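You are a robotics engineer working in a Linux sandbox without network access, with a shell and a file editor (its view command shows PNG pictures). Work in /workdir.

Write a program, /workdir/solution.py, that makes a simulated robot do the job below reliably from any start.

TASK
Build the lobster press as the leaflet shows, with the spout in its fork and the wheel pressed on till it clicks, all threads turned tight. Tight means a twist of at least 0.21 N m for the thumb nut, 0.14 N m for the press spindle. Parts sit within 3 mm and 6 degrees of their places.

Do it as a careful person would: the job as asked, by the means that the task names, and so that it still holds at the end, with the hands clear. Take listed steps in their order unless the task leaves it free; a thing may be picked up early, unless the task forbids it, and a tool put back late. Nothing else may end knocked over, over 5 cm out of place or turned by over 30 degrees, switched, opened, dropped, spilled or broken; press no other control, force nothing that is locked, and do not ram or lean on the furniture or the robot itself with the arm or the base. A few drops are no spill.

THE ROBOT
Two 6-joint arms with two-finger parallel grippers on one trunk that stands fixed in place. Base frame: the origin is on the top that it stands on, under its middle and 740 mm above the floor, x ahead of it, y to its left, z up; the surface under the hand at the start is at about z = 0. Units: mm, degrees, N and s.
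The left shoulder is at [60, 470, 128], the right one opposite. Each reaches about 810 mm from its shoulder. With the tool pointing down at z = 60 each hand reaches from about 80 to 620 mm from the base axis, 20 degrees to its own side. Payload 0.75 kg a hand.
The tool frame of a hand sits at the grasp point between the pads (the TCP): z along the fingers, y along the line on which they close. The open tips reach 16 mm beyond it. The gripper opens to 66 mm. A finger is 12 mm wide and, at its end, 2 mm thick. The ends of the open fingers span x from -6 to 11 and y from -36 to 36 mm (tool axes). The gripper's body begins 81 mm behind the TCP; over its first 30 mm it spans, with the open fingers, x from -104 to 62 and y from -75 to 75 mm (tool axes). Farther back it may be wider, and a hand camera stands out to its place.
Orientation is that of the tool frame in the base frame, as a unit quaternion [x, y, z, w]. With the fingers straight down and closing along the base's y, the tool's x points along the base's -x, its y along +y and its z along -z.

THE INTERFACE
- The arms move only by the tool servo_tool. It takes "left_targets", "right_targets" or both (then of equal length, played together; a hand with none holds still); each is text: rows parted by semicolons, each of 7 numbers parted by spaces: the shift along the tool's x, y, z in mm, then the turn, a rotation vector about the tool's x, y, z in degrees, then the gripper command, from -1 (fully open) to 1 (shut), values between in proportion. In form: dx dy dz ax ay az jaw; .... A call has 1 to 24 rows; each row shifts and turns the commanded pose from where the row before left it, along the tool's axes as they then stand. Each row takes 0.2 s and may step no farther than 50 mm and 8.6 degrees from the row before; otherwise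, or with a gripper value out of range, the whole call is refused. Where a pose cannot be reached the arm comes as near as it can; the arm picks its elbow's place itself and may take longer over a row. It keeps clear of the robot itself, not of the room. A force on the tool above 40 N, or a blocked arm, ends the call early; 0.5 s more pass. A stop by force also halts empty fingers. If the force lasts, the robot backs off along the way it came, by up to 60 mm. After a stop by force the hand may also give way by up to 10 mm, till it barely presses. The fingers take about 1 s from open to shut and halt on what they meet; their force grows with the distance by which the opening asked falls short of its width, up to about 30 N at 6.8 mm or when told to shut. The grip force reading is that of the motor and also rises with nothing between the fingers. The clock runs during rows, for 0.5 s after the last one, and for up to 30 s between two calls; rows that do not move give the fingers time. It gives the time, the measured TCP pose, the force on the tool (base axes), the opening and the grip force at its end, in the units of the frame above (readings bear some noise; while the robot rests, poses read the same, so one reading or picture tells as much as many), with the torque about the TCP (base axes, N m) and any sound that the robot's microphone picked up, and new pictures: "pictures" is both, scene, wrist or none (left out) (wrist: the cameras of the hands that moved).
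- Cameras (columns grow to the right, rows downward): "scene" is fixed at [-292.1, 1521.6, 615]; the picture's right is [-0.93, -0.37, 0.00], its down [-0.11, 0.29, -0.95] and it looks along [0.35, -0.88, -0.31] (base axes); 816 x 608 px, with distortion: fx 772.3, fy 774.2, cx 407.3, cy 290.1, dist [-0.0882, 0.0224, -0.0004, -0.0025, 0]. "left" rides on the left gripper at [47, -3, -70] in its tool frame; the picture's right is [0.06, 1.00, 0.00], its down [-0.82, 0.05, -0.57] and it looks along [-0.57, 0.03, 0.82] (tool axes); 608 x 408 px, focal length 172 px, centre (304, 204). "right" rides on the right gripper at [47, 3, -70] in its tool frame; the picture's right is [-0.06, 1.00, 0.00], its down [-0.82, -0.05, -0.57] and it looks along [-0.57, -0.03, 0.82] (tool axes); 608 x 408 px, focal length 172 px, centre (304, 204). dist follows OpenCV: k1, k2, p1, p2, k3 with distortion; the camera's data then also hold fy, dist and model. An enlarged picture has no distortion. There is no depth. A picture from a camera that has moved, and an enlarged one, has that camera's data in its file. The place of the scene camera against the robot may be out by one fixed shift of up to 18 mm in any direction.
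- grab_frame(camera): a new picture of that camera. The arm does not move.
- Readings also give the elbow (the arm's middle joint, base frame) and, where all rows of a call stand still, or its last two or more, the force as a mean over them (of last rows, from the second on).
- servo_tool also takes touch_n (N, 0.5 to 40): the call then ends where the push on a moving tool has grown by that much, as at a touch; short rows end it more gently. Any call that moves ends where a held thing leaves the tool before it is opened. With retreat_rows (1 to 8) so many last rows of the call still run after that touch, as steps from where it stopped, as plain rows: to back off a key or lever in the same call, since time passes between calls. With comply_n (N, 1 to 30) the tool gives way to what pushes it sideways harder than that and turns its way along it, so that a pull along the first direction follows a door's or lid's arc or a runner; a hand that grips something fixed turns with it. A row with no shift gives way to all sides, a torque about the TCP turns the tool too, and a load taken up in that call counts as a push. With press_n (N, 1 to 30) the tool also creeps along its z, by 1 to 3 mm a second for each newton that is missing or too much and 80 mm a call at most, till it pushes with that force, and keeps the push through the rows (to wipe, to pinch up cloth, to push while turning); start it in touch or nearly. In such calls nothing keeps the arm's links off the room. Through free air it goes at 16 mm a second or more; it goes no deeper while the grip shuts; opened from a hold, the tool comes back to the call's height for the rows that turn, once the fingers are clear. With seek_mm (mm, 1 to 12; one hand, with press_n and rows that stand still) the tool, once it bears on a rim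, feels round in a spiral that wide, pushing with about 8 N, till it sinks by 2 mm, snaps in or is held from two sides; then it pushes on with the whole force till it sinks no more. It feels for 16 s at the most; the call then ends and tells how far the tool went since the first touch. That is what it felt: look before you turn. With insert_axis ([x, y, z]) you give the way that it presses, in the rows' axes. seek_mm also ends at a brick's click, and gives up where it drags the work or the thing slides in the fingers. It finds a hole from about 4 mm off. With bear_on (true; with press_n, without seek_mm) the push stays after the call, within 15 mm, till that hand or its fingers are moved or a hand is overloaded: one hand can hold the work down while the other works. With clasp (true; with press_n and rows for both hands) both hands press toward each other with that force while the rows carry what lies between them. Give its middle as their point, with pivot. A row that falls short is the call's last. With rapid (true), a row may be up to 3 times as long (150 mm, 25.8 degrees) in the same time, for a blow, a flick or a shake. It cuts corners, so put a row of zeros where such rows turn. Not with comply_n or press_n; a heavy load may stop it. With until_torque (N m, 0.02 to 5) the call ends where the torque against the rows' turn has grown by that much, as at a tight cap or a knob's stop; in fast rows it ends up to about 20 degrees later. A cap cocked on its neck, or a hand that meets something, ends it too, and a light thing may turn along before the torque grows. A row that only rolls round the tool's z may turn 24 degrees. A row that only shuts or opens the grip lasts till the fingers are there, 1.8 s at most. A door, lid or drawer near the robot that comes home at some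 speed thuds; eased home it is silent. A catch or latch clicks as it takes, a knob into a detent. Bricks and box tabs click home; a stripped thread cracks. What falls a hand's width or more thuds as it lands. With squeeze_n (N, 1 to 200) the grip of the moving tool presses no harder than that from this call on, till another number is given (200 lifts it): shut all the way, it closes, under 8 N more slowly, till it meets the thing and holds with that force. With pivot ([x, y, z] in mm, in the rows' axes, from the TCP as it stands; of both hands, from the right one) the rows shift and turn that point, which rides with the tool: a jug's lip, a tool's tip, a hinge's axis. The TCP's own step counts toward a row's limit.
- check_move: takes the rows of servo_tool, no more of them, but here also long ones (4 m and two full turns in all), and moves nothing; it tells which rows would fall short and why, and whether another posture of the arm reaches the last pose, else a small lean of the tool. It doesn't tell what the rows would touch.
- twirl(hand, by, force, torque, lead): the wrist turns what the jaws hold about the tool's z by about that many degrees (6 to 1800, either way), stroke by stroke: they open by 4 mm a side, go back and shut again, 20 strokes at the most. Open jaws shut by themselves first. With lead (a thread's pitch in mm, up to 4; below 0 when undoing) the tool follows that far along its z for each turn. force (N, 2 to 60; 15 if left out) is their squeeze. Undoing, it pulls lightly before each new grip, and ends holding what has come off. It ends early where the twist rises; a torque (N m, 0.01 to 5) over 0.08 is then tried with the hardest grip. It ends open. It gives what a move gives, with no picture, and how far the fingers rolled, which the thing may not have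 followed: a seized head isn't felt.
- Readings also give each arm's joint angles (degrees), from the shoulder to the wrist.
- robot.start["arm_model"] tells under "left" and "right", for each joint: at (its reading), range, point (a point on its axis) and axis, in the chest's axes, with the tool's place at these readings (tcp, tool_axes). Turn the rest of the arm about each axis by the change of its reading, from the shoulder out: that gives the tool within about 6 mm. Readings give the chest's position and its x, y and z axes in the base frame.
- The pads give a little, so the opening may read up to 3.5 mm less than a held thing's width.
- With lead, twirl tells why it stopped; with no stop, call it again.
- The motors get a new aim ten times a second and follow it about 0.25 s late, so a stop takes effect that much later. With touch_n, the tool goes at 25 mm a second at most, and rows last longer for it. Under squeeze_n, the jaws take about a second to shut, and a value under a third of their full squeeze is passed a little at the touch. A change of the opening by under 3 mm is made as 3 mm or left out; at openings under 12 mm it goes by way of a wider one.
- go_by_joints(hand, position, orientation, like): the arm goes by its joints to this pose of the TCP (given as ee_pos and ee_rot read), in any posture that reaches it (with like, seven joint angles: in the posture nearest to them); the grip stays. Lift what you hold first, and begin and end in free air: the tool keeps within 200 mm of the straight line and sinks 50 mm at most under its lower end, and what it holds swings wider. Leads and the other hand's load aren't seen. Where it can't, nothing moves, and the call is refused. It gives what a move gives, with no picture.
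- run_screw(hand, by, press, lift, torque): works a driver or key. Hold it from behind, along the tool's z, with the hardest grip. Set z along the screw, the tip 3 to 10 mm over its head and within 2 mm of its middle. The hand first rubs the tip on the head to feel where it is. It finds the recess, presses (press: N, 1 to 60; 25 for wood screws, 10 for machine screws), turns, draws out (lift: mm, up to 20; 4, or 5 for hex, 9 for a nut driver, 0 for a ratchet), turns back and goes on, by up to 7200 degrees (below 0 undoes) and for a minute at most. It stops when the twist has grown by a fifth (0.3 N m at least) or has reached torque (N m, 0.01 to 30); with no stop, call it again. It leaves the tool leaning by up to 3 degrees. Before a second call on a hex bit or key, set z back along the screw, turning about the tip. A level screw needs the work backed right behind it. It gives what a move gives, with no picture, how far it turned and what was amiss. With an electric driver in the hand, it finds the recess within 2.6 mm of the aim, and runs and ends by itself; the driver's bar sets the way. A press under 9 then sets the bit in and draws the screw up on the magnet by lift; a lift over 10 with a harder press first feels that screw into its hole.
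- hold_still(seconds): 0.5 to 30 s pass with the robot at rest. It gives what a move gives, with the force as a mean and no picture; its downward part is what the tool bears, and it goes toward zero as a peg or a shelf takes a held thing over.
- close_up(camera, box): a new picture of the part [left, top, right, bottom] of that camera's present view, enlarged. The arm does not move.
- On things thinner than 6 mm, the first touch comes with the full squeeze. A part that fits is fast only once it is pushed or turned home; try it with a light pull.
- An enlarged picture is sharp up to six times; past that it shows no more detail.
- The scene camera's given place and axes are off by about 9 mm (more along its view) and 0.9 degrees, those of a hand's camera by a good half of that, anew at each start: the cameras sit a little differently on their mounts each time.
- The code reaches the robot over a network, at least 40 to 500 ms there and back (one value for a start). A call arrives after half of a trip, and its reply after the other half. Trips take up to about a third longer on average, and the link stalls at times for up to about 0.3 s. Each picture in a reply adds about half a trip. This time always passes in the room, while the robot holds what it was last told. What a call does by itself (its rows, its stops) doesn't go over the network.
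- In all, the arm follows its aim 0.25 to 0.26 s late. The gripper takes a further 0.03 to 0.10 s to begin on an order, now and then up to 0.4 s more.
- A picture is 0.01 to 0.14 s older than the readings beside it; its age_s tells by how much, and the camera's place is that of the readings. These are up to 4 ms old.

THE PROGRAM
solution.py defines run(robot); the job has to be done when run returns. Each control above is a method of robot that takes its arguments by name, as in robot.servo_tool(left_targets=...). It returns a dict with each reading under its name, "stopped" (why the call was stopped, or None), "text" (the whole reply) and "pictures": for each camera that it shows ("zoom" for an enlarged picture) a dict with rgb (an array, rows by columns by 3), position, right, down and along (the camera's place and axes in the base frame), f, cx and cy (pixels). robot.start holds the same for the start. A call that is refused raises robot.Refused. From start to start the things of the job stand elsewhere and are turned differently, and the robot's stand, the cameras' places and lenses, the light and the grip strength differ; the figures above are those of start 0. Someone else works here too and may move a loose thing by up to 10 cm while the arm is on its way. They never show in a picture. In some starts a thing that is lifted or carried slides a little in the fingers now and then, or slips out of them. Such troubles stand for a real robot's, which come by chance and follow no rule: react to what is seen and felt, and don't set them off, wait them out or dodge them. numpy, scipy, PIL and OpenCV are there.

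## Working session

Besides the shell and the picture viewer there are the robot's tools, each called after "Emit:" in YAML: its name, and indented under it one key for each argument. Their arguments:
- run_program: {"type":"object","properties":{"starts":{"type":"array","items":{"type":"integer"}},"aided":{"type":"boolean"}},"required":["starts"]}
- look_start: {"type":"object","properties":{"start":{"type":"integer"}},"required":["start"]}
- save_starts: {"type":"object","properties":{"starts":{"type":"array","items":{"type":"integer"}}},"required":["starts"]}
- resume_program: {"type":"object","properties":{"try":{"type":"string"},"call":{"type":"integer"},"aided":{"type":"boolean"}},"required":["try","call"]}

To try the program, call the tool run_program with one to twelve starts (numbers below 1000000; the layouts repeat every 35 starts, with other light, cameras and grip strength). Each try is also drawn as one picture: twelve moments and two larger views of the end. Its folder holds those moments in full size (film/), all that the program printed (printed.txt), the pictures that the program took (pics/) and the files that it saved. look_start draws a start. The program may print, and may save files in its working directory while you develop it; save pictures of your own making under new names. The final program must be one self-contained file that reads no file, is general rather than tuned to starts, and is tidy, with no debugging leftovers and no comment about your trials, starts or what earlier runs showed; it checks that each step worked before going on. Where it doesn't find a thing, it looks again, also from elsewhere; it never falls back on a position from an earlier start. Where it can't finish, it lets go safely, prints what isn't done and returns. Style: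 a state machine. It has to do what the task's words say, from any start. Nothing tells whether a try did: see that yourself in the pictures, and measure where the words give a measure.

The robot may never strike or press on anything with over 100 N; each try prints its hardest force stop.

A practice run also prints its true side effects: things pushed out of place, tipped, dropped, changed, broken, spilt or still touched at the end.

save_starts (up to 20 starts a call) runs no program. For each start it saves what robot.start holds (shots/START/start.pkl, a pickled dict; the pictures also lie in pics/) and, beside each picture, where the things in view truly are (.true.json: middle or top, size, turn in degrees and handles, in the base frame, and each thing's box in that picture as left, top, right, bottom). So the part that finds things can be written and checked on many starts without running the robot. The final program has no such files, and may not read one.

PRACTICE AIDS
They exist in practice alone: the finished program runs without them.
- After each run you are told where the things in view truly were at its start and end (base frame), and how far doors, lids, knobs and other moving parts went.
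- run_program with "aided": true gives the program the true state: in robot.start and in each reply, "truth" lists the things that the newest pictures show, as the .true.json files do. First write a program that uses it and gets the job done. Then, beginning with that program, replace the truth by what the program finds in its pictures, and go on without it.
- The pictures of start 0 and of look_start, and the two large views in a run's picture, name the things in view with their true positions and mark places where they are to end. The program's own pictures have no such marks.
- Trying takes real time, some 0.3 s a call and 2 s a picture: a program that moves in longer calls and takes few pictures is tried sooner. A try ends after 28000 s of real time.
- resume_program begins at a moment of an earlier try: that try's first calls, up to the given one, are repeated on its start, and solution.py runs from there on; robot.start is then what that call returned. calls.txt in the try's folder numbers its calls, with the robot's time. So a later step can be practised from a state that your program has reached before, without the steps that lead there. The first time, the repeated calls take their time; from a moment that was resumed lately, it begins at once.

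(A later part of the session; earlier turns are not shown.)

```bash
cd /workdir; cat dev/k_job.py
```

```text
from j_screw import *


# ------------------------------------------------------------------ the job

class Step:
    """A part's turn in the leaflet: where it comes to rest on the base, how far it slides down to there once it has
    entered, and how far it has to be lifted from where it lay."""

    def __init__(self, kind, height, drop, lift, places=(0,)):
        self.kind, self.drop, self.lift = kind, drop, lift
        self.seats = [pose((x, 0, height)) for x in places]


RODS = (-ROD_SPAN, ROD_SPAN)
STEPS = [Step(POT, 22, 12, 40), Step(BASKET, 26, 58, 30), Step(PLUNGER, 90, 20, 30),
         *[Step(COLUMN, 22, 162, 50, RODS)] * 2, Step(YOKE, 157, 27, 30),
         *[Step(NUT, 180, 4, 25, RODS)] * 2, Step(SPINDLE, 145, 34, 35), Step(WHEEL, 199, 14, 30)]


class Job:
    """The state machine: each state does one thing, checks it and gives the next state; None ends the job."""

    PATIENCE = 9

    def __init__(self, robot):
        self.robot = robot
        self.room = Room([Arm(robot, name) for name in ("left", "right")])
        self.bench = Bench(self.room, Thing(BASE, np.eye(4)))
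        self.lookout = Lookout(self.room)
        self.steps, self.unsorted, self.failures = list(STEPS), [], 0
        self.begin_step()

    def begin_step(self):
        self.thing = self.arm = self.plan = self.seat = self.screwing = None
        self.failures, self.rounds, self.detours, self.doubts, self.fast = 0, 0, 0, 0, False
        self.room.mishaps = []
        for arm in self.room.arms:
            arm.clicks = 0

    @property
    def step(self):
        return self.steps[0]

    def free_seats(self):
        taken = [thing.T[:2, 3] for thing in self.bench.built if thing.kind is self.step.kind]
        seats = [self.bench.base.T @ seat for seat in self.step.seats]
        return [seat for seat in seats if all(np.linalg.norm(seat[:2, 3] - place) > 20 for place in taken)]

    def nearest_seat(self, point):
        return min(self.free_seats(), key=lambda seat: np.linalg.norm(seat[:2, 3] - point[:2]))

    def on_press(self, thing):
        offset = thing.T[:3, 3] - self.nearest_seat(thing.middle)[:3, 3]
        return np.hypot(*offset[:2]) < 45 and offset[2] > -20

    def run(self):
        state = self.calibrate
        while state:
            try:
                state = state()
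            except (Trouble, self.robot.Refused) as trouble:
                print(f"{state.__name__}: {trouble}")
                state = self.after_trouble(state)

    def after_trouble(self, state):
        self.failures += 1
        if state == self.finish:
            return self.finish if self.failures < self.PATIENCE + 3 else None
        if state == self.give_up:
            return self.finish
        if self.failures > self.PATIENCE:
            return self.give_up
        if state in (self.calibrate, self.survey, self.pick_out, self.review):
            return state
        if state == self.take:
            self.room.mishaps.append(self.thing.T @ self.plan.grip)
        elif self.arm:
            self.room.mishaps.append(self.arm.tool)
        return self.recover

    def calibrate(self):
        self.bench.base.T = upright((300, 70 + (0, 0, -170, 170)[self.failures % 4], 0))
        Calibration(self.room, self.bench.base).run()
        self.room.things.append(self.bench.base)
        return self.survey

    def survey(self):
        self.unsorted = self.lookout.survey((0, 25, -25)[self.failures % 3])
        return self.pick_out

    def pick_out(self):
        while self.unsorted:
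            self.lookout.pick_out(*self.unsorted.pop(0))
        self.begin_step()
        return self.choose

    def choose(self):
        """Plans the next leg of a part of this step's kind."""
        self.rounds += 1
        if self.rounds > 3 * self.PATIENCE:
            return self.give_up
        if any(thing.kind is self.step.kind for thing in self.room.missing):
            return self.find
        loose = [thing for thing in self.room.but(*self.bench.built) if thing.kind is self.step.kind]
        routes = [route(self.room, thing, self.lift(thing), self.free_seats(), self.step.drop, 2.5 + 5 * self.detours)
                  for thing in loose]
        self.plan, self.thing = min(zip(routes, loose), key=lambda option: option[0].cost)
        if self.plan.arm is None:
            raise Trouble(f"neither hand can get at the {self.step.kind.name}")
        self.arm = self.plan.arm
        return self.take

    def lift(self, thing):
        return self.step.drop + 20 if self.on_press(thing) else self.step.lift

    def find(self):
        """Looks for a missing part, on its seat first if it was last seen near there."""
        step = self.step
        self.thing = thing = next(thing for thing in self.room.missing if thing.kind is step.kind)
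        seat = self.nearest_seat(thing.middle)
        if self.on_press(thing):
            sunk = THREADS[step.kind].travel - self.screwing.left() if self.screwing else 0
            self.lookout.pinpoint(thing, apply(seat, step.kind.middle), seat[2, 3] + np.array([-sunk, 10]))
        if thing in self.room.missing:
            self.lookout.find(thing, self.bench.base)
        offset = thing.T[:3, 3] - seat[:3, 3]
        if np.hypot(*offset[:2]) > 5 or not -15 < offset[2] < 4 or thing.tilt > 7:
            self.screwing = None
            return self.choose
        if step.kind in THREADS:
            self.screwing = self.screwing or Screwing(self.room, thing)
            self.seat = self.seat if self.seat is not None and apart(self.seat, seat)[0] < 20 else seat
            return self.tighten
        self.seat, self.arm = seat, self.lookout.nearest_arm(thing.middle)
        return self.choose if self.doubts or (step.kind is WHEEL and not self.fast) else self.check

    def take(self):
        if not self.bench.reach_for(self.thing, self.plan):
            return self.choose
        self.bench.take(self.thing, self.plan, self.lift(self.thing))
        return self.carry if self.plan.direct else self.set_down

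    def carry(self):
        """Takes the held part to its seat and lowers it there."""
        arm, drop, planned = self.arm, self.step.drop, self.plan.end @ self.plan.grip
        height = drop + headroom(self.step.kind)
        for _ in range(3):
            shift, degrees = apart(inverse(arm.load.T), self.plan.grip)
            if shift > 5 or degrees > 7 or self.room.mishaps:
                self.plan.grip, self.plan.end = inverse(arm.load.T), best_end(self.room, arm, self.free_seats(), drop)
            if self.plan.end is None:
                self.room.mishaps.append(planned)
                return self.set_down
            hover = lifted(self.plan.end @ inverse(arm.load.T), height)
            self.room.use(arm)
            self.room.travel(arm, hover)
            self.bench.inspect(arm)
            if max(apart(hover, lifted(self.plan.end @ inverse(arm.load.T), height))) < 8:
                break
        self.seat = self.nearest_seat(self.plan.end[:3, 3])
        self.bench.insert(arm, self.plan.end, drop)
        return self.fasten

    def set_down(self):
        """Puts the held part on the counter, to be taken anew."""
        end = None if self.plan.direct else self.plan.end
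        for poses in resting_places(self.room, self.thing) if end is None else ():
            end = best_end(self.room, self.arm, poses, 0) if end is None else end
        if end is None:
            raise Trouble(f"there is no place to put the {self.thing.kind.name} down")
        self.room.use(self.arm)
        self.bench.put_down(self.arm, end)
        self.detours += 1
        return self.choose

    def fasten(self):
        """Presses the wheel home or starts a thread, and lets go."""
        if self.step.kind in THREADS:
            self.screwing = Screwing(self.room, self.thing)
            self.screwing.start(self.arm, self.seat)
            return self.tighten
        if self.step.kind is WHEEL:
            self.bench.press_home(self.arm)
            self.fast = True
        self.bench.release(self.arm)
        return self.check

    def tighten(self):
        self.thing.T = self.seat
        try:
            self.screwing.tighten(self.seat)
        finally:
            self.arm = self.screwing.arm
        self.fast = self.screwing.left() < 1.5
        self.seat = lifted(self.seat, -self.screwing.thread.travel)
        return self.check

    def check(self):
        """Takes a part as built if it is felt to be fast, or shows on its seat from one of two sides."""
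        thing, bench = self.thing, self.bench
        thing.T, within = self.seat, min(1.9 + 0.3 * self.doubts, 2.8) if thing.kind in STACKED else 4.5
        if not (self.fast or bench.shows_seated(self.arm.look(thing.surroundings), thing, within) or any(
                bench.shows_seated(view, thing, within)
                for view in self.room.watch(self.arm, thing.middle, around(thing.middle, 110, 110), 270, 30, 25))):
            self.doubts += 1
            raise Trouble(f"the {thing.kind.name} does not show on its seat")
        bench.built.append(thing)
        self.steps.pop(0)
        self.begin_step()
        return self.choose if self.steps else self.review

    def recover(self):
        """Frees the hand and looks where the press is; a part that the hand no longer holds is searched for."""
        arm = self.arm or self.lookout.nearest_arm(self.bench.base.middle)
        self.bench.retreat(arm)
        if self.thing and not arm.load:
            self.room.lose(self.thing)
        if self.bench.base.distance(arm.tool[:3, 3] * [1, 1, 0]) < 100:
            self.bench.follow_press(next(other for other in (arm, *self.room.arms) if not other.load))
        if arm.load:
            arm.load.mishaps += 1
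            return self.carry if self.plan.direct and self.plan.end is not None and arm.load.mishaps < 3 else self.set_down
        return self.choose

    def review(self):
        self.bench.follow_press(self.lookout.nearest_arm(self.bench.base.middle))
        print("The press is built.")
        return self.finish

    def give_up(self):
        print("Not done:", ", ".join(step.kind.name for step in self.steps) or "the last look at the press")
        if self.arm:
            self.bench.retreat(self.arm)
            if self.arm.load:
                self.set_down()
        return self.finish

    def finish(self):
        """Takes both hands clear, and empty."""
        for arm in sorted(self.room.arms, key=lambda arm: arm is not self.arm):
            if arm.load:
                arm.feel(lifted(arm.tool, -arm.tool[2, 3]), 6)
                arm.let_go()
                self.bench.retreat(arm)
            self.room.park(arm)


def run(robot):
    Job(robot).run()
```

```bash
cd /workdir; cat dev/hooks.py | cut -c1-220
```

```text
def hook(robot):
    def srch(fit,view,model,poses,shifts,step,prior,others=(),keep=3,expected=None):
        LAST['fit']=fit; name=sys._getframe(2).f_code.co_name
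        if name!='add':
            overlay(view,model,fit.T,others,f'{robot.n:03d}{name[0]} {name} {fit.share:.2f}/{fit.count}')
            with open('fits.pkl','ab') as f: pickle.dump(dict(n=robot.n,name=name,T=fit.T,camera=view.camera,tool=view.tool,width=view.arm.width,kind=next((k.name for k in GRIPS if k.model is model),'group')),f)
    wrapfn('search',srch)
    wrapfn('grade',lambda g,*a:LAST.update(grade=g))
    wrapfn('hunt',lambda r,views,kind,*a:say(f'  #{robot.n} hunt',kind.name,' | '.join(f'{g:.2f} {t.middle.round()} t{t.tilt:.0f}' for g,t in r[:2]),tr(r[0][1]) if r else ''))
    def tr(th):
        c=[t for t in KNOWN.values() if NAME.get(t['name']) is th.kind]
        if not c: return ''
        t=min(c,key=lambda t:np.linalg.norm(th.middle-t['centre'])); return f"TRUE-est {(np.array(t['centre'])-th.middle).round(1)} tilt {t['tilt']}/{th.tilt:.0f}"+('' if t['n']==robot.n else ' (old)')
    fs=lambda:f"share {LAST['fit'].share:.2f}/{LAST['fit'].count}"
    F=lambda a:np.array(robot.last[a.name+'_contact_force'])
    trace(Bench,'recheck',lambda r,b,a,th:say(f'  #{robot.n} recheck',fs(),f"grade {LAST['grade']:.2f}",tr(th)))
    f0=Bench.find_in_hand
    def fih(b,a,*x):
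        old=a.load.T; r=f0(b,a,*x); h=a.load
        say(f'  #{robot.n} in hand w {a.width:.1f} share {r:.2f}/{LAST["fit"].count} moved',sixs(gap(old,h.T)),tr(h.thing)); return r
    Bench.find_in_hand=fih
    trace(Bench,'register',lambda r,b,v,p,*a:say(f'  #{robot.n} register',fs(),(apply(r,p)-p).round(1)))
    trace(Bench,'lower',lambda r,b,a,goal,*x,**k:say(f'  #{robot.n} lower left {r:.1f}',sixs(gap(goal,a.tool)),'F',F(a),'w',a.width))
    trace(Bench,'shows_seated',lambda r,b,v,th,w:say(f'  #{robot.n} seated',r,fs(),f"grade {LAST['grade']:.2f}",sixs(gap(th.T,LAST['fit'].T)),tr(th)))
    trace(Bench,'follow_press',lambda r,b,a:say(f'  #{robot.n} follow_press',fs(),tr(b.base)))
    trace(Bench,'centre',lambda r,b,a,seat:say(f'  #{robot.n} centred',(apply(a.tool,a.load.T[:3,3])-seat[:3,3]).round(1)))
    trace(Screwing,'nip',lambda r,s,last:say(f'  #{robot.n} nip {r:.2f} turned {s.turned:.0f} left {s.left():.1f}'))
    trace(Screwing,'longest_strokes',lambda r,s:say(f'  #{robot.n} strokes {r[0].name} lean {angle(r[1][:3,2],-UP):.0f} span {r[3]-r[2]} turned {s.turned:.0f}'))
    def cal(r,c):
        say(f'  #{robot.n} cal views {len(c.views)} shares {min(v.share for v in c.views):.2f} resid {max(apart(v.camera@v.base,c.base.T)[0] for v in c.views):.1f}',tr(c.base),f'yaw {heading(c.base.T[:3,0]):.1f}')
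    trace(Calibration,'polish',cal)
    def rt(r,room,th,*a):
        c,p=r.cost,r if r.arm else None; say('  route',f'{c:.1f}',*((p.arm.name,f'open {p.grips.opening}','direct' if p.direct else f'via {p.end[:2,3].round()}',f'lean {angle((th.T@p.grip)[:3,2],-UP):.0f}->{angle((p.end@
    wrapfn('route',rt)
    LAST['tr']=tr
def devrun(job,state):
    robot=job.robot; t0=time.process_time()
    while state:
        name=state.__name__; robot.tag=name
        if name in ('choose','carry','tighten','fasten','survey','recover'): job.state=name; checkpoint(robot,job,name)
        say(f'{name.upper()} {job.steps[0].kind.name if job.steps else ""} #{robot.n} t {robot.t:.0f} cpu {time.process_time()-t0:.0f}')
        if STOP(job,name): say('dev stop'); return
        try: state=state()
        except (Trouble,robot.Refused) as e:
            say(f'!! TROUBLE #{robot.n} {name}: {e}'); print(f'{name}: {e}'); state=job.after_trouble(state)
    say(f'END #{robot.n} t {robot.t:.0f} cpu {time.process_time()-t0:.0f}')
STOP=lambda job,name:False
def run(robot):
    robot=Rec(robot); hook(robot)
    try:
        job=restore(robot)
        if job: devrun(job,getattr(job,job.state))
        else: job=Job(robot); devrun(job,job.calibrate)
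    except Exception: say('!! CRASH',traceback.format_exc()); print(traceback.format_exc()[-400:])
```

Emit:
run_program:
  starts: [7,24,33,34,30,31,32,14,19,23]
  aided: true

```text
start 7: the program ran to its end; ended at 1219 s after 679 calls; force stops 0; side effects: none; picture: runs/039_start7/film.png
truly, at the start (base frame, mm): press base middle [273.0, 43.0, 92.0], turned -179.0 degrees; juice pot middle [294.0, 329.0, 35.0], turned -80.0 degrees; shell basket middle [283.0, 208.0, 46.0], turned -80.0 degrees; plunger middle [417.0, 356.0, 25.0], turned -80.0 degrees; column middle [453.0, -125.0, 72.0], turned -90.0 degrees; column middle [453.0, -200.0, 72.0], turned -90.0 degrees; yoke middle [373.0, -328.0, 24.0], turned 108.0 degrees; thumb nut middle [308.0, -158.0, 18.0], turned -171.0 degrees; thumb nut middle [246.0, -167.0, 18.0], turned -167.0 degrees; press spindle middle [281.0, -302.0, 19.0], turned 17.0 degrees; hand wheel middle [418.0, 236.0, 19.0], turned -80.0 degrees; peg drainer middle [363.0, -200.0, 17.0], turned -90.0 degrees; pot tray middle [341.0, 282.0, 8.0], turned -80.0 degrees; lobster press leaflet middle [631.0, 12.0, 133.0], turned -91.0 degrees
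truly, at the end (base frame, mm): press base middle [273.0, 43.0, 92.0], turned -179.0 degrees; juice pot middle [273.0, 47.0, 53.0], turned 179.0 degrees; shell basket middle [273.0, 43.0, 68.0], turned 125.0 degrees; plunger middle [274.0, 43.0, 111.0], turned 99.0 degrees; column middle [189.0, 42.0, 90.0], turned -7.0 degrees; column middle [359.0, 44.0, 90.0], turned -77.0 degrees; yoke middle [273.0, 43.0, 168.0], turned 1.0 degrees; thumb nut middle [188.0, 41.0, 185.0], turned 109.0 degrees; thumb nut middle [358.0, 44.0, 185.0], turned 84.0 degrees; press spindle middle [273.0, 43.0, 173.0], turned -88.0 degrees; hand wheel middle [273.0, 43.0, 213.0], turned -175.0 degrees; pot tray middle [341.0, 282.0, 8.0], turned -80.0 degrees; napkin middle [310.0, 641.0, 16.0], its own corners [[349.0, 653.0, 1.0], [399.0, 598.0, 15.0], [298.0, 469.0, 1.0], [214.0, 746.0, 1.0]], 37% lying open; peg drainer middle [363.0, -200.0, 17.0], turned -90.0 degrees
check: the basket does not show on its seat
take: a part slipped out of the right hand
take: the fingers missed the nut
The press is built.

start 24: the program ran to its end; ended at 1558 s after 777 calls; force stops 0; side effects: none; picture: runs/039_start24/film.png
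truly, at the start (base frame, mm): press base middle [240.0, 67.0, 92.0], turned -160.0 degrees; juice pot middle [316.0, 395.0, 35.0], turned -93.0 degrees; shell basket middle [262.0, 262.0, 46.0], turned -6.0 degrees; plunger middle [442.0, 393.0, 25.0], turned -93.0 degrees; column middle [446.0, -112.0, 72.0], turned -90.0 degrees; column middle [447.0, -187.0, 72.0], turned -90.0 degrees; yoke middle [382.0, -196.0, 25.0], turned 101.0 degrees; thumb nut middle [286.0, -296.0, 18.0], turned -44.0 degrees; thumb nut middle [308.0, -178.0, 18.0], turned -174.0 degrees; press spindle middle [450.0, -52.0, 17.0], turned 81.0 degrees; hand wheel middle [416.0, 277.0, 19.0], turned -93.0 degrees; pot tray middle [351.0, 338.0, 8.0], turned -93.0 degrees; peg drainer middle [357.0, -187.0, 17.0], turned -90.0 degrees; lobster press leaflet middle [623.0, -7.0, 133.0], turned -87.0 degrees
truly, at the end (base frame, mm): press base middle [240.0, 67.0, 92.0], turned -160.0 degrees; juice pot middle [240.0, 69.0, 53.0], turned -161.0 degrees; shell basket middle [241.0, 67.0, 68.0], turned -18.0 degrees; plunger middle [240.0, 68.0, 111.0], turned -73.0 degrees; column middle [161.0, 39.0, 90.0], turned 35.0 degrees; column middle [320.0, 96.0, 90.0], turned -9.0 degrees; yoke middle [240.0, 68.0, 168.0], turned 20.0 degrees; thumb nut middle [160.0, 38.0, 185.0], turned -10.0 degrees; thumb nut middle [320.0, 96.0, 185.0], turned 92.0 degrees; press spindle middle [240.0, 68.0, 173.0], turned -38.0 degrees; hand wheel middle [240.0, 68.0, 213.0], turned -40.0 degrees; pot tray middle [350.0, 338.0, 8.0], turned -93.0 degrees; napkin middle [310.0, 641.0, 16.0], its own corners [[349.0, 653.0, 1.0], [399.0, 598.0, 15.0], [298.0, 469.0, 1.0], [214.0, 746.0, 1.0]], 37%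 lying open; peg drainer middle [356.0, -188.0, 17.0], turned -90.0 degrees
check: the yoke does not show on its seat
tighten: the fingers missed the nut
tighten: the fingers missed the nut
The press is built.

start 33: the program ran to its end; ended at 1462 s after 652 calls; force stops 1, the hardest at 40 N; side effects: none; picture: runs/039_start33/film.png
truly, at the start (base frame, mm): press base middle [247.0, 68.0, 92.0], turned 18.0 degrees; juice pot middle [325.0, 395.0, 35.0], turned -90.0 degrees; shell basket middle [293.0, 278.0, 46.0], turned -90.0 degrees; plunger middle [451.0, 400.0, 25.0], turned -90.0 degrees; column middle [453.0, -125.0, 72.0], turned -90.0 degrees; column middle [453.0, -200.0, 72.0], turned -90.0 degrees; yoke middle [409.0, -76.0, 24.0], turned -177.0 degrees; thumb nut middle [279.0, -121.0, 18.0], turned 9.0 degrees; thumb nut middle [422.0, -298.0, 18.0], turned -123.0 degrees; press spindle middle [528.0, -319.0, 15.0], turned -3.0 degrees; hand wheel middle [442.0, 249.0, 20.0], turned -142.0 degrees; peg drainer middle [363.0, -200.0, 17.0], turned -90.0 degrees; pot tray middle [363.0, 340.0, 8.0], turned -90.0 degrees; lobster press leaflet middle [632.0, 76.0, 133.0], turned -91.0 degrees
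truly, at the end (base frame, mm): press base middle [247.0, 68.0, 92.0], turned 18.0 degrees; juice pot middle [248.0, 65.0, 53.0], turned 19.0 degrees; shell basket middle [246.0, 68.0, 68.0], turned -31.0 degrees; plunger middle [247.0, 69.0, 111.0], turned -71.0 degrees; column middle [328.0, 94.0, 90.0], turned -12.0 degrees; column middle [167.0, 42.0, 90.0], turned 12.0 degrees; yoke middle [248.0, 68.0, 168.0], turned -162.0 degrees; thumb nut middle [328.0, 94.0, 185.0], turned -102.0 degrees; thumb nut middle [167.0, 41.0, 185.0], turned 130.0 degrees; press spindle middle [248.0, 68.0, 173.0], turned 15.0 degrees; hand wheel middle [248.0, 68.0, 213.0], turned -102.0 degrees; pot tray middle [363.0, 340.0, 8.0], turned -90.0 degrees; napkin middle [310.0, 641.0, 16.0], its own corners [[349.0, 653.0, 1.0], [399.0, 598.0, 15.0], [298.0, 469.0, 1.0], [214.0, 746.0, 1.0]], 37% lying open; peg drainer middle [362.0, -200.0, 17.0], turned -90.0 degrees
carry: the yoke has slid off its place
The press is built.

start 34: the program ran to its end; ended at 1274 s after 651 calls; force stops 0; side effects: none; picture: runs/039_start34/film.png
truly, at the start (base frame, mm): press base middle [235.0, 63.0, 92.0], turned 28.0 degrees; juice pot middle [320.0, 397.0, 35.0], turned -90.0 degrees; shell basket middle [287.0, 280.0, 46.0], turned -90.0 degrees; plunger middle [446.0, 401.0, 25.0], turned -90.0 degrees; column middle [453.0, -125.0, 72.0], turned -90.0 degrees; column middle [453.0, -200.0, 72.0], turned -90.0 degrees; yoke middle [368.0, -200.0, 25.0], turned -90.0 degrees; thumb nut middle [246.0, -127.0, 18.0], turned 165.0 degrees; thumb nut middle [278.0, -281.0, 18.0], turned 47.0 degrees; press spindle middle [504.0, -314.0, 17.0], turned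 -39.0 degrees; hand wheel middle [425.0, 283.0, 19.0], turned -90.0 degrees; peg drainer middle [363.0, -200.0, 17.0], turned -90.0 degrees; pot tray middle [357.0, 342.0, 8.0], turned -90.0 degrees; lobster press leaflet middle [616.0, 31.0, 133.0], turned -88.0 degrees
truly, at the end (base frame, mm): press base middle [235.0, 63.0, 92.0], turned 28.0 degrees; juice pot middle [237.0, 61.0, 53.0], turned 28.0 degrees; shell basket middle [235.0, 63.0, 68.0], turned -20.0 degrees; plunger middle [235.0, 64.0, 111.0], turned -64.0 degrees; column middle [310.0, 104.0, 90.0], turned -18.0 degrees; column middle [159.0, 24.0, 90.0], turned 24.0 degrees; yoke middle [235.0, 63.0, 168.0], turned -152.0 degrees; thumb nut middle [310.0, 103.0, 185.0], turned -63.0 degrees; thumb nut middle [160.0, 24.0, 185.0], turned -152.0 degrees; press spindle middle [235.0, 63.0, 173.0], turned -56.0 degrees; hand wheel middle [235.0, 63.0, 213.0], turned 28.0 degrees; pot tray middle [357.0, 342.0, 8.0], turned -90.0 degrees; napkin middle [310.0, 641.0, 16.0], its own corners [[349.0, 653.0, 1.0], [399.0, 598.0, 15.0], [298.0, 469.0, 1.0], [214.0, 746.0, 1.0]], 37% lying open; peg drainer middle [362.0, -200.0, 17.0], turned -90.0 degrees
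take: a part slipped out of the right hand
The press is built.

start 30: the program ran to its end; ended at 1234 s after 716 calls; force stops 0; side effects: none; picture: runs/039_start30/film.png
truly, at the start (base frame, mm): press base middle [270.0, 48.0, 92.0], turned -161.0 degrees; juice pot middle [325.0, 395.0, 35.0], turned -90.0 degrees; shell basket middle [317.0, 278.0, 46.0], turned 105.0 degrees; plunger middle [451.0, 400.0, 25.0], turned -90.0 degrees; column middle [309.0, -115.0, 72.0], turned -1.0 degrees; column middle [384.0, -116.0, 72.0], turned -1.0 degrees; yoke middle [391.0, -330.0, 23.0], turned -105.0 degrees; thumb nut middle [285.0, -293.0, 18.0], turned 159.0 degrees; thumb nut middle [216.0, -213.0, 14.0], turned 41.0 degrees; press spindle middle [488.0, -83.0, 19.0], turned 84.0 degrees; hand wheel middle [448.0, 250.0, 20.0], turned -90.0 degrees; peg drainer middle [382.0, -206.0, 17.0], turned -1.0 degrees; lobster press leaflet middle [623.0, 70.0, 133.0], turned -90.0 degrees; pot tray middle [363.0, 340.0, 8.0], turned -90.0 degrees
truly, at the end (base frame, mm): press base middle [270.0, 48.0, 92.0], turned -161.0 degrees; juice pot middle [269.0, 52.0, 53.0], turned -160.0 degrees; shell basket middle [270.0, 48.0, 68.0], turned -159.0 degrees; plunger middle [270.0, 49.0, 111.0], turned 109.0 degrees; column middle [350.0, 76.0, 90.0], turned -12.0 degrees; column middle [190.0, 21.0, 90.0], turned 17.0 degrees; yoke middle [270.0, 49.0, 168.0], turned -161.0 degrees; thumb nut middle [189.0, 21.0, 185.0], turned 89.0 degrees; thumb nut middle [351.0, 75.0, 185.0], turned -119.0 degrees; press spindle middle [270.0, 49.0, 173.0], turned -60.0 degrees; hand wheel middle [270.0, 49.0, 213.0], turned 169.0 degrees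; pot tray middle [363.0, 340.0, 8.0], turned -90.0 degrees; napkin middle [310.0, 641.0, 16.0], its own corners [[349.0, 653.0, 1.0], [399.0, 598.0, 15.0], [298.0, 469.0, 1.0], [214.0, 746.0, 1.0]], 37% lying open; peg drainer middle [380.0, -208.0, 17.0], turned -1.0 degrees
check: the basket does not show on its seat
take: the fingers missed the nut
The press is built.

start 31: the program ran to its end; ended at 1272 s after 636 calls; force stops 0; side effects: none; picture: runs/039_start31/film.png
truly, at the start (base frame, mm): press base middle [320.0, 32.0, 92.0], turned 2.0 degrees; juice pot middle [325.0, 395.0, 35.0], turned -90.0 degrees; shell basket middle [293.0, 278.0, 46.0], turned -90.0 degrees; plunger middle [451.0, 400.0, 25.0], turned -90.0 degrees; column middle [447.0, -120.0, 72.0], turned -87.0 degrees; column middle [451.0, -195.0, 72.0], turned -87.0 degrees; yoke middle [331.0, -194.0, 21.0], turned -91.0 degrees; thumb nut middle [244.0, -172.0, 18.0], turned 132.0 degrees; thumb nut middle [250.0, -252.0, 18.0], turned -45.0 degrees; press spindle middle [387.0, -337.0, 16.0], turned -67.0 degrees; hand wheel middle [445.0, 201.0, 17.0], turned 123.0 degrees; peg drainer middle [361.0, -200.0, 17.0], turned -87.0 degrees; lobster press leaflet middle [623.0, 70.0, 133.0], turned -90.0 degrees; pot tray middle [363.0, 340.0, 8.0], turned -90.0 degrees
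truly, at the end (base frame, mm): press base middle [320.0, 32.0, 92.0], turned 2.0 degrees; juice pot middle [320.0, 30.0, 53.0], turned 1.0 degrees; shell basket middle [319.0, 33.0, 68.0], turned -29.0 degrees; plunger middle [319.0, 34.0, 111.0], turned 63.0 degrees; column middle [235.0, 29.0, 90.0], turned 22.0 degrees; column middle [405.0, 36.0, 90.0], turned -82.0 degrees; yoke middle [320.0, 33.0, 168.0], turned -178.0 degrees; thumb nut middle [235.0, 29.0, 185.0], turned 58.0 degrees; thumb nut middle [405.0, 36.0, 185.0], turned -175.0 degrees; press spindle middle [320.0, 33.0, 173.0], turned -118.0 degrees; hand wheel middle [320.0, 33.0, 213.0], turned -28.0 degrees; pot tray middle [362.0, 342.0, 8.0], turned -90.0 degrees; napkin middle [310.0, 641.0, 16.0], its own corners [[349.0, 653.0, 1.0], [399.0, 598.0, 15.0], [298.0, 469.0, 1.0], [214.0, 746.0, 1.0]], 37% lying open; peg drainer middle [361.0, -200.0, 17.0], turned -87.0 degrees
tighten: the fingers missed the nut
The press is built.

start 32: the program ran to its end; ended at 1350 s after 611 calls; force stops 0; side effects: none; picture: runs/039_start32/film.png
truly, at the start (base frame, mm): press base middle [324.0, 66.0, 92.0], turned 155.0 degrees; juice pot middle [316.0, 387.0, 35.0], turned -86.0 degrees; shell basket middle [291.0, 268.0, 46.0], turned -86.0 degrees; plunger middle [441.0, 400.0, 25.0], turned -86.0 degrees; column middle [453.0, -125.0, 72.0], turned -90.0 degrees; column middle [453.0, -200.0, 72.0], turned -90.0 degrees; yoke middle [354.0, -254.0, 25.0], turned 102.0 degrees; thumb nut middle [304.0, -98.0, 18.0], turned -177.0 degrees; thumb nut middle [283.0, -190.0, 18.0], turned -21.0 degrees; press spindle middle [478.0, -296.0, 19.0], turned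 84.0 degrees; hand wheel middle [403.0, 286.0, 19.0], turned -88.0 degrees; pot tray middle [357.0, 334.0, 8.0], turned -86.0 degrees; peg drainer middle [363.0, -200.0, 17.0], turned -90.0 degrees; lobster press leaflet middle [626.0, 55.0, 133.0], turned -88.0 degrees
truly, at the end (base frame, mm): press base middle [324.0, 66.0, 92.0], turned 155.0 degrees; juice pot middle [325.0, 70.0, 53.0], turned 155.0 degrees; shell basket middle [323.0, 66.0, 68.0], turned -53.0 degrees; plunger middle [323.0, 66.0, 111.0], turned 69.0 degrees; column middle [401.0, 30.0, 90.0], turned 4.0 degrees; column middle [247.0, 103.0, 90.0], turned 5.0 degrees; yoke middle [323.0, 66.0, 168.0], turned -25.0 degrees; thumb nut middle [247.0, 103.0, 185.0], turned 111.0 degrees; thumb nut middle [401.0, 30.0, 185.0], turned -150.0 degrees; press spindle middle [323.0, 66.0, 173.0], turned -111.0 degrees; hand wheel middle [323.0, 66.0, 213.0], turned -174.0 degrees; pot tray middle [357.0, 334.0, 8.0], turned -86.0 degrees; napkin middle [310.0, 641.0, 16.0], its own corners [[349.0, 653.0, 1.0], [399.0, 598.0, 15.0], [298.0, 469.0, 1.0], [214.0, 746.0, 1.0]], 37% lying open; peg drainer middle [363.0, -200.0, 17.0], turned -90.0 degrees
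set_down: a part slipped out of the right hand
The press is built.

start 14: the program ran to its end; ended at 1170 s after 635 calls; force stops 0; side effects: none; picture: runs/039_start14/film.png
truly, at the start (base frame, mm): press base middle [288.0, 79.0, 92.0], turned -88.0 degrees; juice pot middle [325.0, 395.0, 35.0], turned -90.0 degrees; shell basket middle [293.0, 278.0, 46.0], turned -90.0 degrees; plunger middle [451.0, 400.0, 25.0], turned -90.0 degrees; column middle [453.0, -125.0, 72.0], turned -90.0 degrees; column middle [453.0, -200.0, 72.0], turned -90.0 degrees; yoke middle [402.0, -221.0, 15.0], turned 89.0 degrees; thumb nut middle [245.0, -125.0, 18.0], turned -9.0 degrees; thumb nut middle [264.0, -203.0, 18.0], turned -91.0 degrees; press spindle middle [501.0, -341.0, 15.0], turned -43.0 degrees; hand wheel middle [440.0, 243.0, 20.0], turned 117.0 degrees; peg drainer middle [363.0, -200.0, 17.0], turned -90.0 degrees; pot tray middle [363.0, 340.0, 8.0], turned -90.0 degrees; lobster press leaflet middle [624.0, 67.0, 133.0], turned -91.0 degrees
truly, at the end (base frame, mm): press base middle [288.0, 79.0, 92.0], turned -88.0 degrees; juice pot middle [285.0, 77.0, 53.0], turned -88.0 degrees; shell basket middle [288.0, 79.0, 68.0], turned -132.0 degrees; plunger middle [287.0, 78.0, 111.0], turned -177.0 degrees; column middle [285.0, 163.0, 90.0], turned -72.0 degrees; column middle [292.0, -6.0, 90.0], turned -58.0 degrees; yoke middle [288.0, 78.0, 168.0], turned 92.0 degrees; thumb nut middle [285.0, 164.0, 185.0], turned 28.0 degrees; thumb nut middle [291.0, -6.0, 185.0], turned 140.0 degrees; press spindle middle [288.0, 78.0, 173.0], turned -165.0 degrees; hand wheel middle [288.0, 78.0, 213.0], turned -176.0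 degrees; pot tray middle [363.0, 340.0, 8.0], turned -90.0 degrees; napkin middle [310.0, 641.0, 16.0], its own corners [[349.0, 653.0, 1.0], [399.0, 598.0, 15.0], [298.0, 469.0, 1.0], [214.0, 746.0, 1.0]], 37% lying open; peg drainer middle [362.0, -200.0, 17.0], turned -90.0 degrees
take: the fingers met something on their way to the spindle
The press is built.

start 19: the program ran to its end; ended at 2724 s after 1292 calls; force stops 0; side effects: none; picture: runs/039_start19/film.png
truly, at the start (base frame, mm): press base middle [370.0, 83.0, 92.0], turned 169.0 degrees; juice pot middle [295.0, 391.0, 35.0], turned -90.0 degrees; shell basket middle [263.0, 274.0, 46.0], turned -90.0 degrees; plunger middle [421.0, 396.0, 25.0], turned -90.0 degrees; column middle [453.0, -125.0, 72.0], turned -90.0 degrees; column middle [453.0, -200.0, 72.0], turned -90.0 degrees; yoke middle [368.0, -200.0, 25.0], turned -90.0 degrees; thumb nut middle [282.0, -190.0, 18.0], turned 0.0 degrees; thumb nut middle [299.0, -339.0, 14.0], turned 74.0 degrees; press spindle middle [396.0, -65.0, 17.0], turned 74.0 degrees; hand wheel middle [401.0, 278.0, 19.0], turned -90.0 degrees; peg drainer middle [363.0, -200.0, 17.0], turned -90.0 degrees; pot tray middle [333.0, 336.0, 8.0], turned -90.0 degrees; lobster press leaflet middle [621.0, 85.0, 133.0], turned -91.0 degrees
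truly, at the end (base frame, mm): press base middle [370.0, 82.0, 92.0], turned 169.0 degrees; juice pot middle [371.0, 84.0, 53.0], turned 170.0 degrees; shell basket middle [370.0, 81.0, 68.0], turned -26.0 degrees; plunger middle [369.0, 83.0, 111.0], turned 79.0 degrees; column middle [454.0, 67.0, 90.0], turned -116.0 degrees; column middle [287.0, 97.0, 90.0], turned -11.0 degrees; yoke middle [370.0, 82.0, 168.0], turned -10.0 degrees; thumb nut middle [287.0, 98.0, 185.0], turned 66.0 degrees; thumb nut middle [445.0, 43.0, 36.0], turned 55.0 degrees; press spindle middle [396.0, -65.0, 17.0], turned 98.0 degrees; hand wheel middle [401.0, 278.0, 19.0], turned -90.0 degrees; pot tray middle [333.0, 336.0, 8.0], turned -90.0 degrees; napkin middle [310.0, 641.0, 16.0], its own corners [[349.0, 653.0, 1.0], [399.0, 598.0, 15.0], [298.0, 469.0, 1.0], [214.0, 746.0, 1.0]], 37% lying open; peg drainer middle [362.0, -200.0, 17.0], turned -90.0 degrees
tighten: the fingers missed the nut
find: the right arm did not get through: stopped in row 13 (right hand): the arm was blocked; the commanded pose is now the measured one
find: the right arm did not get through: stopped in row 13 (right hand): the arm was blocked (upper arm on something outside); the commanded pose is now the measured one
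find: the right arm did not get through: stopped in row 13 (right hand): the arm was blocked (upper arm on something outside); the commanded pose is now the measured one
find: the right arm did not get through: stopped in row 13 (right hand): the arm was blocked; the commanded pose is now the measured one
find: the right arm did not get through: stopped in row 13 (right hand): the arm was blocked (upper arm on something outside); the commanded pose is now the measured one
find: the right arm did not get through: stopped in row 13 (right hand): the arm was blocked; the commanded pose is now the measured one
find: the nut is nowhere to be seen
find: the nut is nowhere to be seen
find: the nut is nowhere to be seen

start 23: the program ran to its end; ended at 1714 s after 806 calls; force stops 0; side effects: none; picture: runs/039_start23/film.png
truly, at the start (base frame, mm): press base middle [272.0, 77.0, 92.0], turned 36.0 degrees; juice pot middle [298.0, 399.0, 35.0], turned -91.0 degrees; shell basket middle [278.0, 279.0, 46.0], turned -105.0 degrees; plunger middle [424.0, 402.0, 25.0], turned -91.0 degrees; column middle [453.0, -125.0, 72.0], turned -90.0 degrees; column middle [453.0, -200.0, 72.0], turned -90.0 degrees; yoke middle [295.0, -109.0, 20.0], turned -2.0 degrees; thumb nut middle [430.0, -59.0, 14.0], turned -12.0 degrees; thumb nut middle [487.0, -340.0, 14.0], turned 176.0 degrees; press spindle middle [287.0, -294.0, 19.0], turned 36.0 degrees; hand wheel middle [403.0, 285.0, 19.0], turned -91.0 degrees; peg drainer middle [363.0, -200.0, 17.0], turned -90.0 degrees; pot tray middle [335.0, 344.0, 8.0], turned -91.0 degrees; lobster press leaflet middle [623.0, 70.0, 133.0], turned -90.0 degrees
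truly, at the end (base frame, mm): press base middle [272.0, 77.0, 92.0], turned 36.0 degrees; juice pot middle [274.0, 74.0, 53.0], turned 35.0 degrees; shell basket middle [271.0, 77.0, 68.0], turned -22.0 degrees; plunger middle [272.0, 78.0, 111.0], turned -53.0 degrees; column middle [341.0, 127.0, 90.0], turned -90.0 degrees; column middle [204.0, 27.0, 90.0], turned -53.0 degrees; yoke middle [272.0, 77.0, 168.0], turned 36.0 degrees; thumb nut middle [204.0, 26.0, 185.0], turned -5.0 degrees; thumb nut middle [340.0, 127.0, 185.0], turned 18.0 degrees; press spindle middle [272.0, 77.0, 173.0], turned 164.0 degrees; hand wheel middle [272.0, 77.0, 213.0], turned 37.0 degrees; pot tray middle [335.0, 343.0, 8.0], turned -91.0 degrees; napkin middle [309.0, 642.0, 15.0], its own corners [[349.0, 653.0, 1.0], [399.0, 598.0, 15.0], [298.0, 469.0, 0.0], [214.0, 746.0, 1.0]], 37% lying open; peg drainer middle [362.0, -201.0, 17.0], turned -90.0 degrees
take: the fingers missed the spindle
take: the spindle is not where it was
take: the spindle is not where it was
take: the fingers missed the spindle
choose: neither hand can get at the spindle
take: the spindle is not where it was
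The press is built.
```

```bash
cd /workdir; cp -r dev old/dev_ctx10a; cat dev/lg.sh; python3 dev/final.py 039; grep -n "TROUBLE" runs/039_start19/dev.txt | cut -c1-140; cat dev/j_screw.py
```

```text
#!/bin/bash
# lg.sh RUN from to : dev.txt between call numbers
awk -v a=$2 -v b=$3 '{ if (match($0,/# ?[0-9]+/)) { s=substr($0,RSTART+1,RLENGTH-1); n=s+0 } if (n>=a && n<=b) print }' /workdir/runs/$1/dev.txt | grep -v "changed by as much" | sed 's/  */ /g; s/ cpu [0-9]*//; s/TRUE-est/T/' | cut -c1-${4:-150}
039_start14 pot 1.9/53/y0.0 bas 0.0/68 plu 1.4/111 col 0.9/90 col 1.0/90 yok 1.0/168 nut 0.1/185 nut 0.1/185 spi 1.0/173 whe 1.0/213
039_start19 pot 0.9/53/y1.0 bas 1.0/68 plu 1.4/111 col 1.3/90 col 1.3/90 yok 0.0/168 nut 0.5/185 nut 24.3/36/t168 spi 149.3/17/t95 whe 198.4/19
039_start23 pot 0.8/53/y-1.0 bas 1.0/68 plu 1.0/111 col 0.2/90 col 0.8/90 yok 0.0/168 nut 1.3/185 nut 0.8/185 spi 0.0/173 whe 0.0/213
039_start24 pot 1.1/53/y-1.0 bas 1.0/68 plu 1.0/111 col 1.4/90 col 0.1/90 yok 1.0/168 nut 0.1/185 nut 0.1/185 spi 1.0/173 whe 1.0/213
039_start30 pot 1.4/53/y1.0 bas 0.0/68 plu 1.0/111 col 0.5/90 col 0.8/90 yok 1.0/168 nut 0.9/185 nut 0.9/185 spi 1.0/173 whe 1.0/213
039_start31 pot 0.8/53/y-1.0 bas 1.4/68 plu 2.2/111 col 0.1/90 col 1.0/90 yok 1.0/168 nut 0.1/185 nut 1.0/185 spi 1.0/173 whe 1.0/213
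039_start32 pot 1.5/53/y0.0 bas 1.0/68 plu 1.0/111 col 0.1/90 col 1.1/90 yok 1.0/168 nut 1.1/185 nut 0.1/185 spi 1.0/173 whe 1.0/213
039_start33 pot 0.4/53/y1.0 bas 1.0/68 plu 1.0/111 col 0.3/90 col 0.9/90 yok 1.0/168 nut 0.3/185 nut 1.1/185 spi 1.0/173 whe 1.0/213
039_start34 pot 0.8/53/y0.0 bas 0.0/68 plu 1.0/111 col 1.1/90 col 1.3/90 yok 0.0/168 nut 0.1/185 nut 0.9/185 spi 0.0/173 whe 0.0/213
039_start7 pot 1.2/53/y-2.0 bas 0.0/68 plu 1.0/111 col 1.1/90 col 1.1/90 yok 0.0/168 nut 0.5/185 nut 0.5/185 spi 0.0/173 whe 0.0/213
184:!! TROUBLE #464 tighten: the fingers missed the nut
240:!! TROUBLE #539 find: the right arm did not get through: stopped in row 13 (right hand): the arm was blocked; the commanded pose is now 
295:!! TROUBLE #608 find: the right arm did not get through: stopped in row 13 (right hand): the arm was blocked (upper arm on something out
350:!! TROUBLE #677 find: the right arm did not get through: stopped in row 13 (right hand): the arm was blocked (upper arm on something out
405:!! TROUBLE #746 find: the right arm did not get through: stopped in row 13 (right hand): the arm was blocked; the commanded pose is now 
460:!! TROUBLE #815 find: the right arm did not get through: stopped in row 13 (right hand): the arm was blocked (upper arm on something out
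515:!! TROUBLE #884 find: the right arm did not get through: stopped in row 13 (right hand): the arm was blocked; the commanded pose is now 
621:!! TROUBLE #1020 find: the nut is nowhere to be seen
727:!! TROUBLE #1156 find: the nut is nowhere to be seen
833:!! TROUBLE #1292 find: the nut is nowhere to be seen
from i_work import *


# ------------------------------------------------------------------ threads

class Thread:
    """A screwed part's pitch, travel and height of grip (mm); the twist that will do and that aimed at (N m)."""

    def __init__(self, pitch, travel, grip, enough, twist):
        self.pitch, self.travel, self.grip, self.enough, self.twist = pitch, travel, grip, enough, twist


THREADS = {NUT: Thread(1.5, 9.0, 13.0, 0.27, 0.33), SPINDLE: Thread(4.0, 12.0, 60.0, 0.2, 0.25)}
NOTCH = 4
ROUND = np.array([upright((0, 0, 0), -a) for a in range(0, 720, NOTCH)])


class Screwing:
    """A screwed part on its way down its thread, and the strokes of a hand that turns it clockwise.

    A hand's place is given by its grip (its pose in the part's frame) and a heading round the part's axis.
    """

    def __init__(self, room, thing):
        self.room, self.thing, self.thread, self.turned = room, thing, THREADS[thing.kind], 0.0
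        self.arm, self.grip, self.axis, self.at = None, None, None, 0.0

    def left(self, further=0.0):
        """How far the part has yet to sink, now or after a further turn."""
        return max(self.thread.travel - self.thread.pitch * (self.turned + further) / 360, 0.0)

    def pose(self, heading, further=0.0):
        return lifted(self.axis, self.left(further) - self.thread.travel) @ upright((0, 0, 0), -heading) @ self.grip

    @property
    def twist(self):
        along = self.arm.tool[:3, 2]
        return float(self.arm.torque @ along / along[2])

    def arcs(self, arm, grip):
        """For each heading of a grip, how far the hand can turn clockwise from there."""
        poses = self.axis @ ROUND @ grip
        joints = arm.linkage.solve(np.array([poses, lifted(poses, -self.thread.travel)]))
        able = arm.linkage.strain(joints).max(0) + arm.linkage.burden(joints[0], 0) < 0.5
        skip = (self.thing, *self.room.arms)
        able &= self.room.clearance(arm, joints[0], GRIPS[self.thing.kind].opening, skip) > 0.5
        able = able[1:] & able[:-1] & (np.abs(np.diff(joints[0], axis=0)).max(1) < 0.35)
        spans = np.zeros(len(ROUND))
        for k in np.flatnonzero(able)[::-1]:
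            spans[k] = spans[k + 1] + NOTCH
        return spans

    def longest_strokes(self):
        """The arm, grip, and first and last heading of the strokes that are longest for the least lean."""
        options = [(np.inf, None)]
        for arm in self.room.arms:
            for lean in (0, -8, 8, -15, 15, -22, 22, -28, 28):
                grip = pinching(self.thread.grip * UP, facing(0, lean)) @ pose((2.5, 0, 0))
                spans = self.arcs(arm, grip)
                first, span = NOTCH * spans.argmax(), spans.max()
                if span > 30:
                    entry = backed(self.axis @ upright((0, 0, 0), -first - span / 2) @ grip, 45)
                    cost = 200 / span + abs(lean) / 15 + arm.linkage.strain(arm.linkage.solve(entry))
                    options.append((cost, (arm, grip, first, first + span)))
        strokes = min(options, key=lambda option: option[0])[1]
        if strokes is None:
            raise Trouble(f"neither hand can turn the {self.thing.kind.name}")
        return strokes

    def swing(self, to, **options):
        """Moves the hand round the axis to a heading, with the part if it is shut; tells whether it was stopped."""
        shut = self.arm.jaw == 1
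        headings = np.linspace(self.at, to, int(abs(to - self.at) / 3) + 2)[1:]
        poses = np.array([self.pose(a, shut * (a - self.at)) for a in headings])
        stopped = self.arm.follow(self.arm.linkage.solve(poses), free=not shut, **options)
        if stopped:
            to = headings[np.argmin([apart(T, self.arm.tool)[1] for T in poses])]
        self.turned, self.at = self.turned + shut * (to - self.at), to
        if shut:
            self.centre()
        return stopped

    def centre(self):
        """Shut fingers hold the axis midway between them."""
        tool = self.arm.tool
        across = tool[:3, 1] * [1, 1, 0]
        self.axis = shifted(self.axis, across * (across @ (tool[:3, 3] - self.pose(self.at)[:3, 3])))

    def start(self, arm, seat):
        """Turns the part onto its thread with the hand that has brought it, if that can roll, and lets go."""
        self.arm, self.axis = arm, upright((*(arm.tool @ arm.load.T)[:2, 3], seat[2, 3]))
        self.grip, self.at, span = inverse(self.axis) @ arm.tool, 0.0, 0.0
        if angle(arm.tool[:3, 2], -UP) < 30:
            span = self.arcs(arm, self.grip)[0]
        if span > 8:
            self.swing(span, until_torque=0.13)
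        arm.let_go()
        arm.grip(GRIPS[self.thing.kind].opening)
        self.withdraw(0.0)

    def withdraw(self, heading):
        if abs(heading - self.at) > 1:
            self.swing(heading, until_torque=0.2)
        self.arm.go(backed(self.arm.tool, 45), 20)
        self.arm.grip(66)

    def regrip(self, heading):
        grips, name = GRIPS[self.thing.kind], self.thing.kind.name
        if self.arm.jaw == 1:
            self.arm.grip(grips.opening)
        if self.swing(heading, until_torque=0.2):
            raise Trouble(f"the open fingers met something beside the {name}")
        self.arm.settle(self.pose(heading), 1.0, PINCH, 3)
        self.arm.grip(0)
        if not grips.fits(self.arm.width):
            raise Trouble(f"the fingers missed the {name}")
        self.centre()

    def nip(self, last):
        """Turns on in small steps while the part resists; gives the greatest twist."""
        peak = 0.0
        for step in range(22):
            if peak > self.thread.twist or self.at > last - 3 or (step > 9 and peak < 0.12):
                break
            self.swing(self.at + 3)
            peak = max(peak, self.twist)
        return peak

    def tighten(self, seat):
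        """Turns the part from its seat on the thread till it resists with enough twist in two grips running."""
        self.axis = seat
        self.arm, self.grip, first, last = self.longest_strokes()
        self.at = (first + last) / 2
        self.room.use(self.arm)
        self.room.travel(self.arm, backed(self.pose(self.at), 45))
        self.arm.grip(GRIPS[self.thing.kind].opening)
        self.arm.settle(backed(self.pose(self.at), 45), 1.5)
        if self.arm.feel(self.pose(self.at), 10, free=True) and apart(self.arm.tool, self.pose(self.at))[0] > 4:
            raise Trouble(f"the fingers met something on their way to the {self.thing.kind.name}")
        snug, firm, limit = self.left() < 0.5, 0, self.turned + 360 * (self.left() / self.thread.pitch + 3)
        while firm < 2:
            if self.turned > limit:
                raise Trouble(f"the {self.thing.kind.name} does not come tight")
            self.regrip(first)
            if snug or self.swing(last, until_torque=0.13) or self.twist > 0.12:
                peak = self.nip(last)
                snug, firm = peak > 0.12 or self.at > last - 3, (firm + 1) * (peak > self.thread.enough)
        self.arm.grip(GRIPS[self.thing.kind].opening)
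        self.withdraw((first + last) / 2)
```

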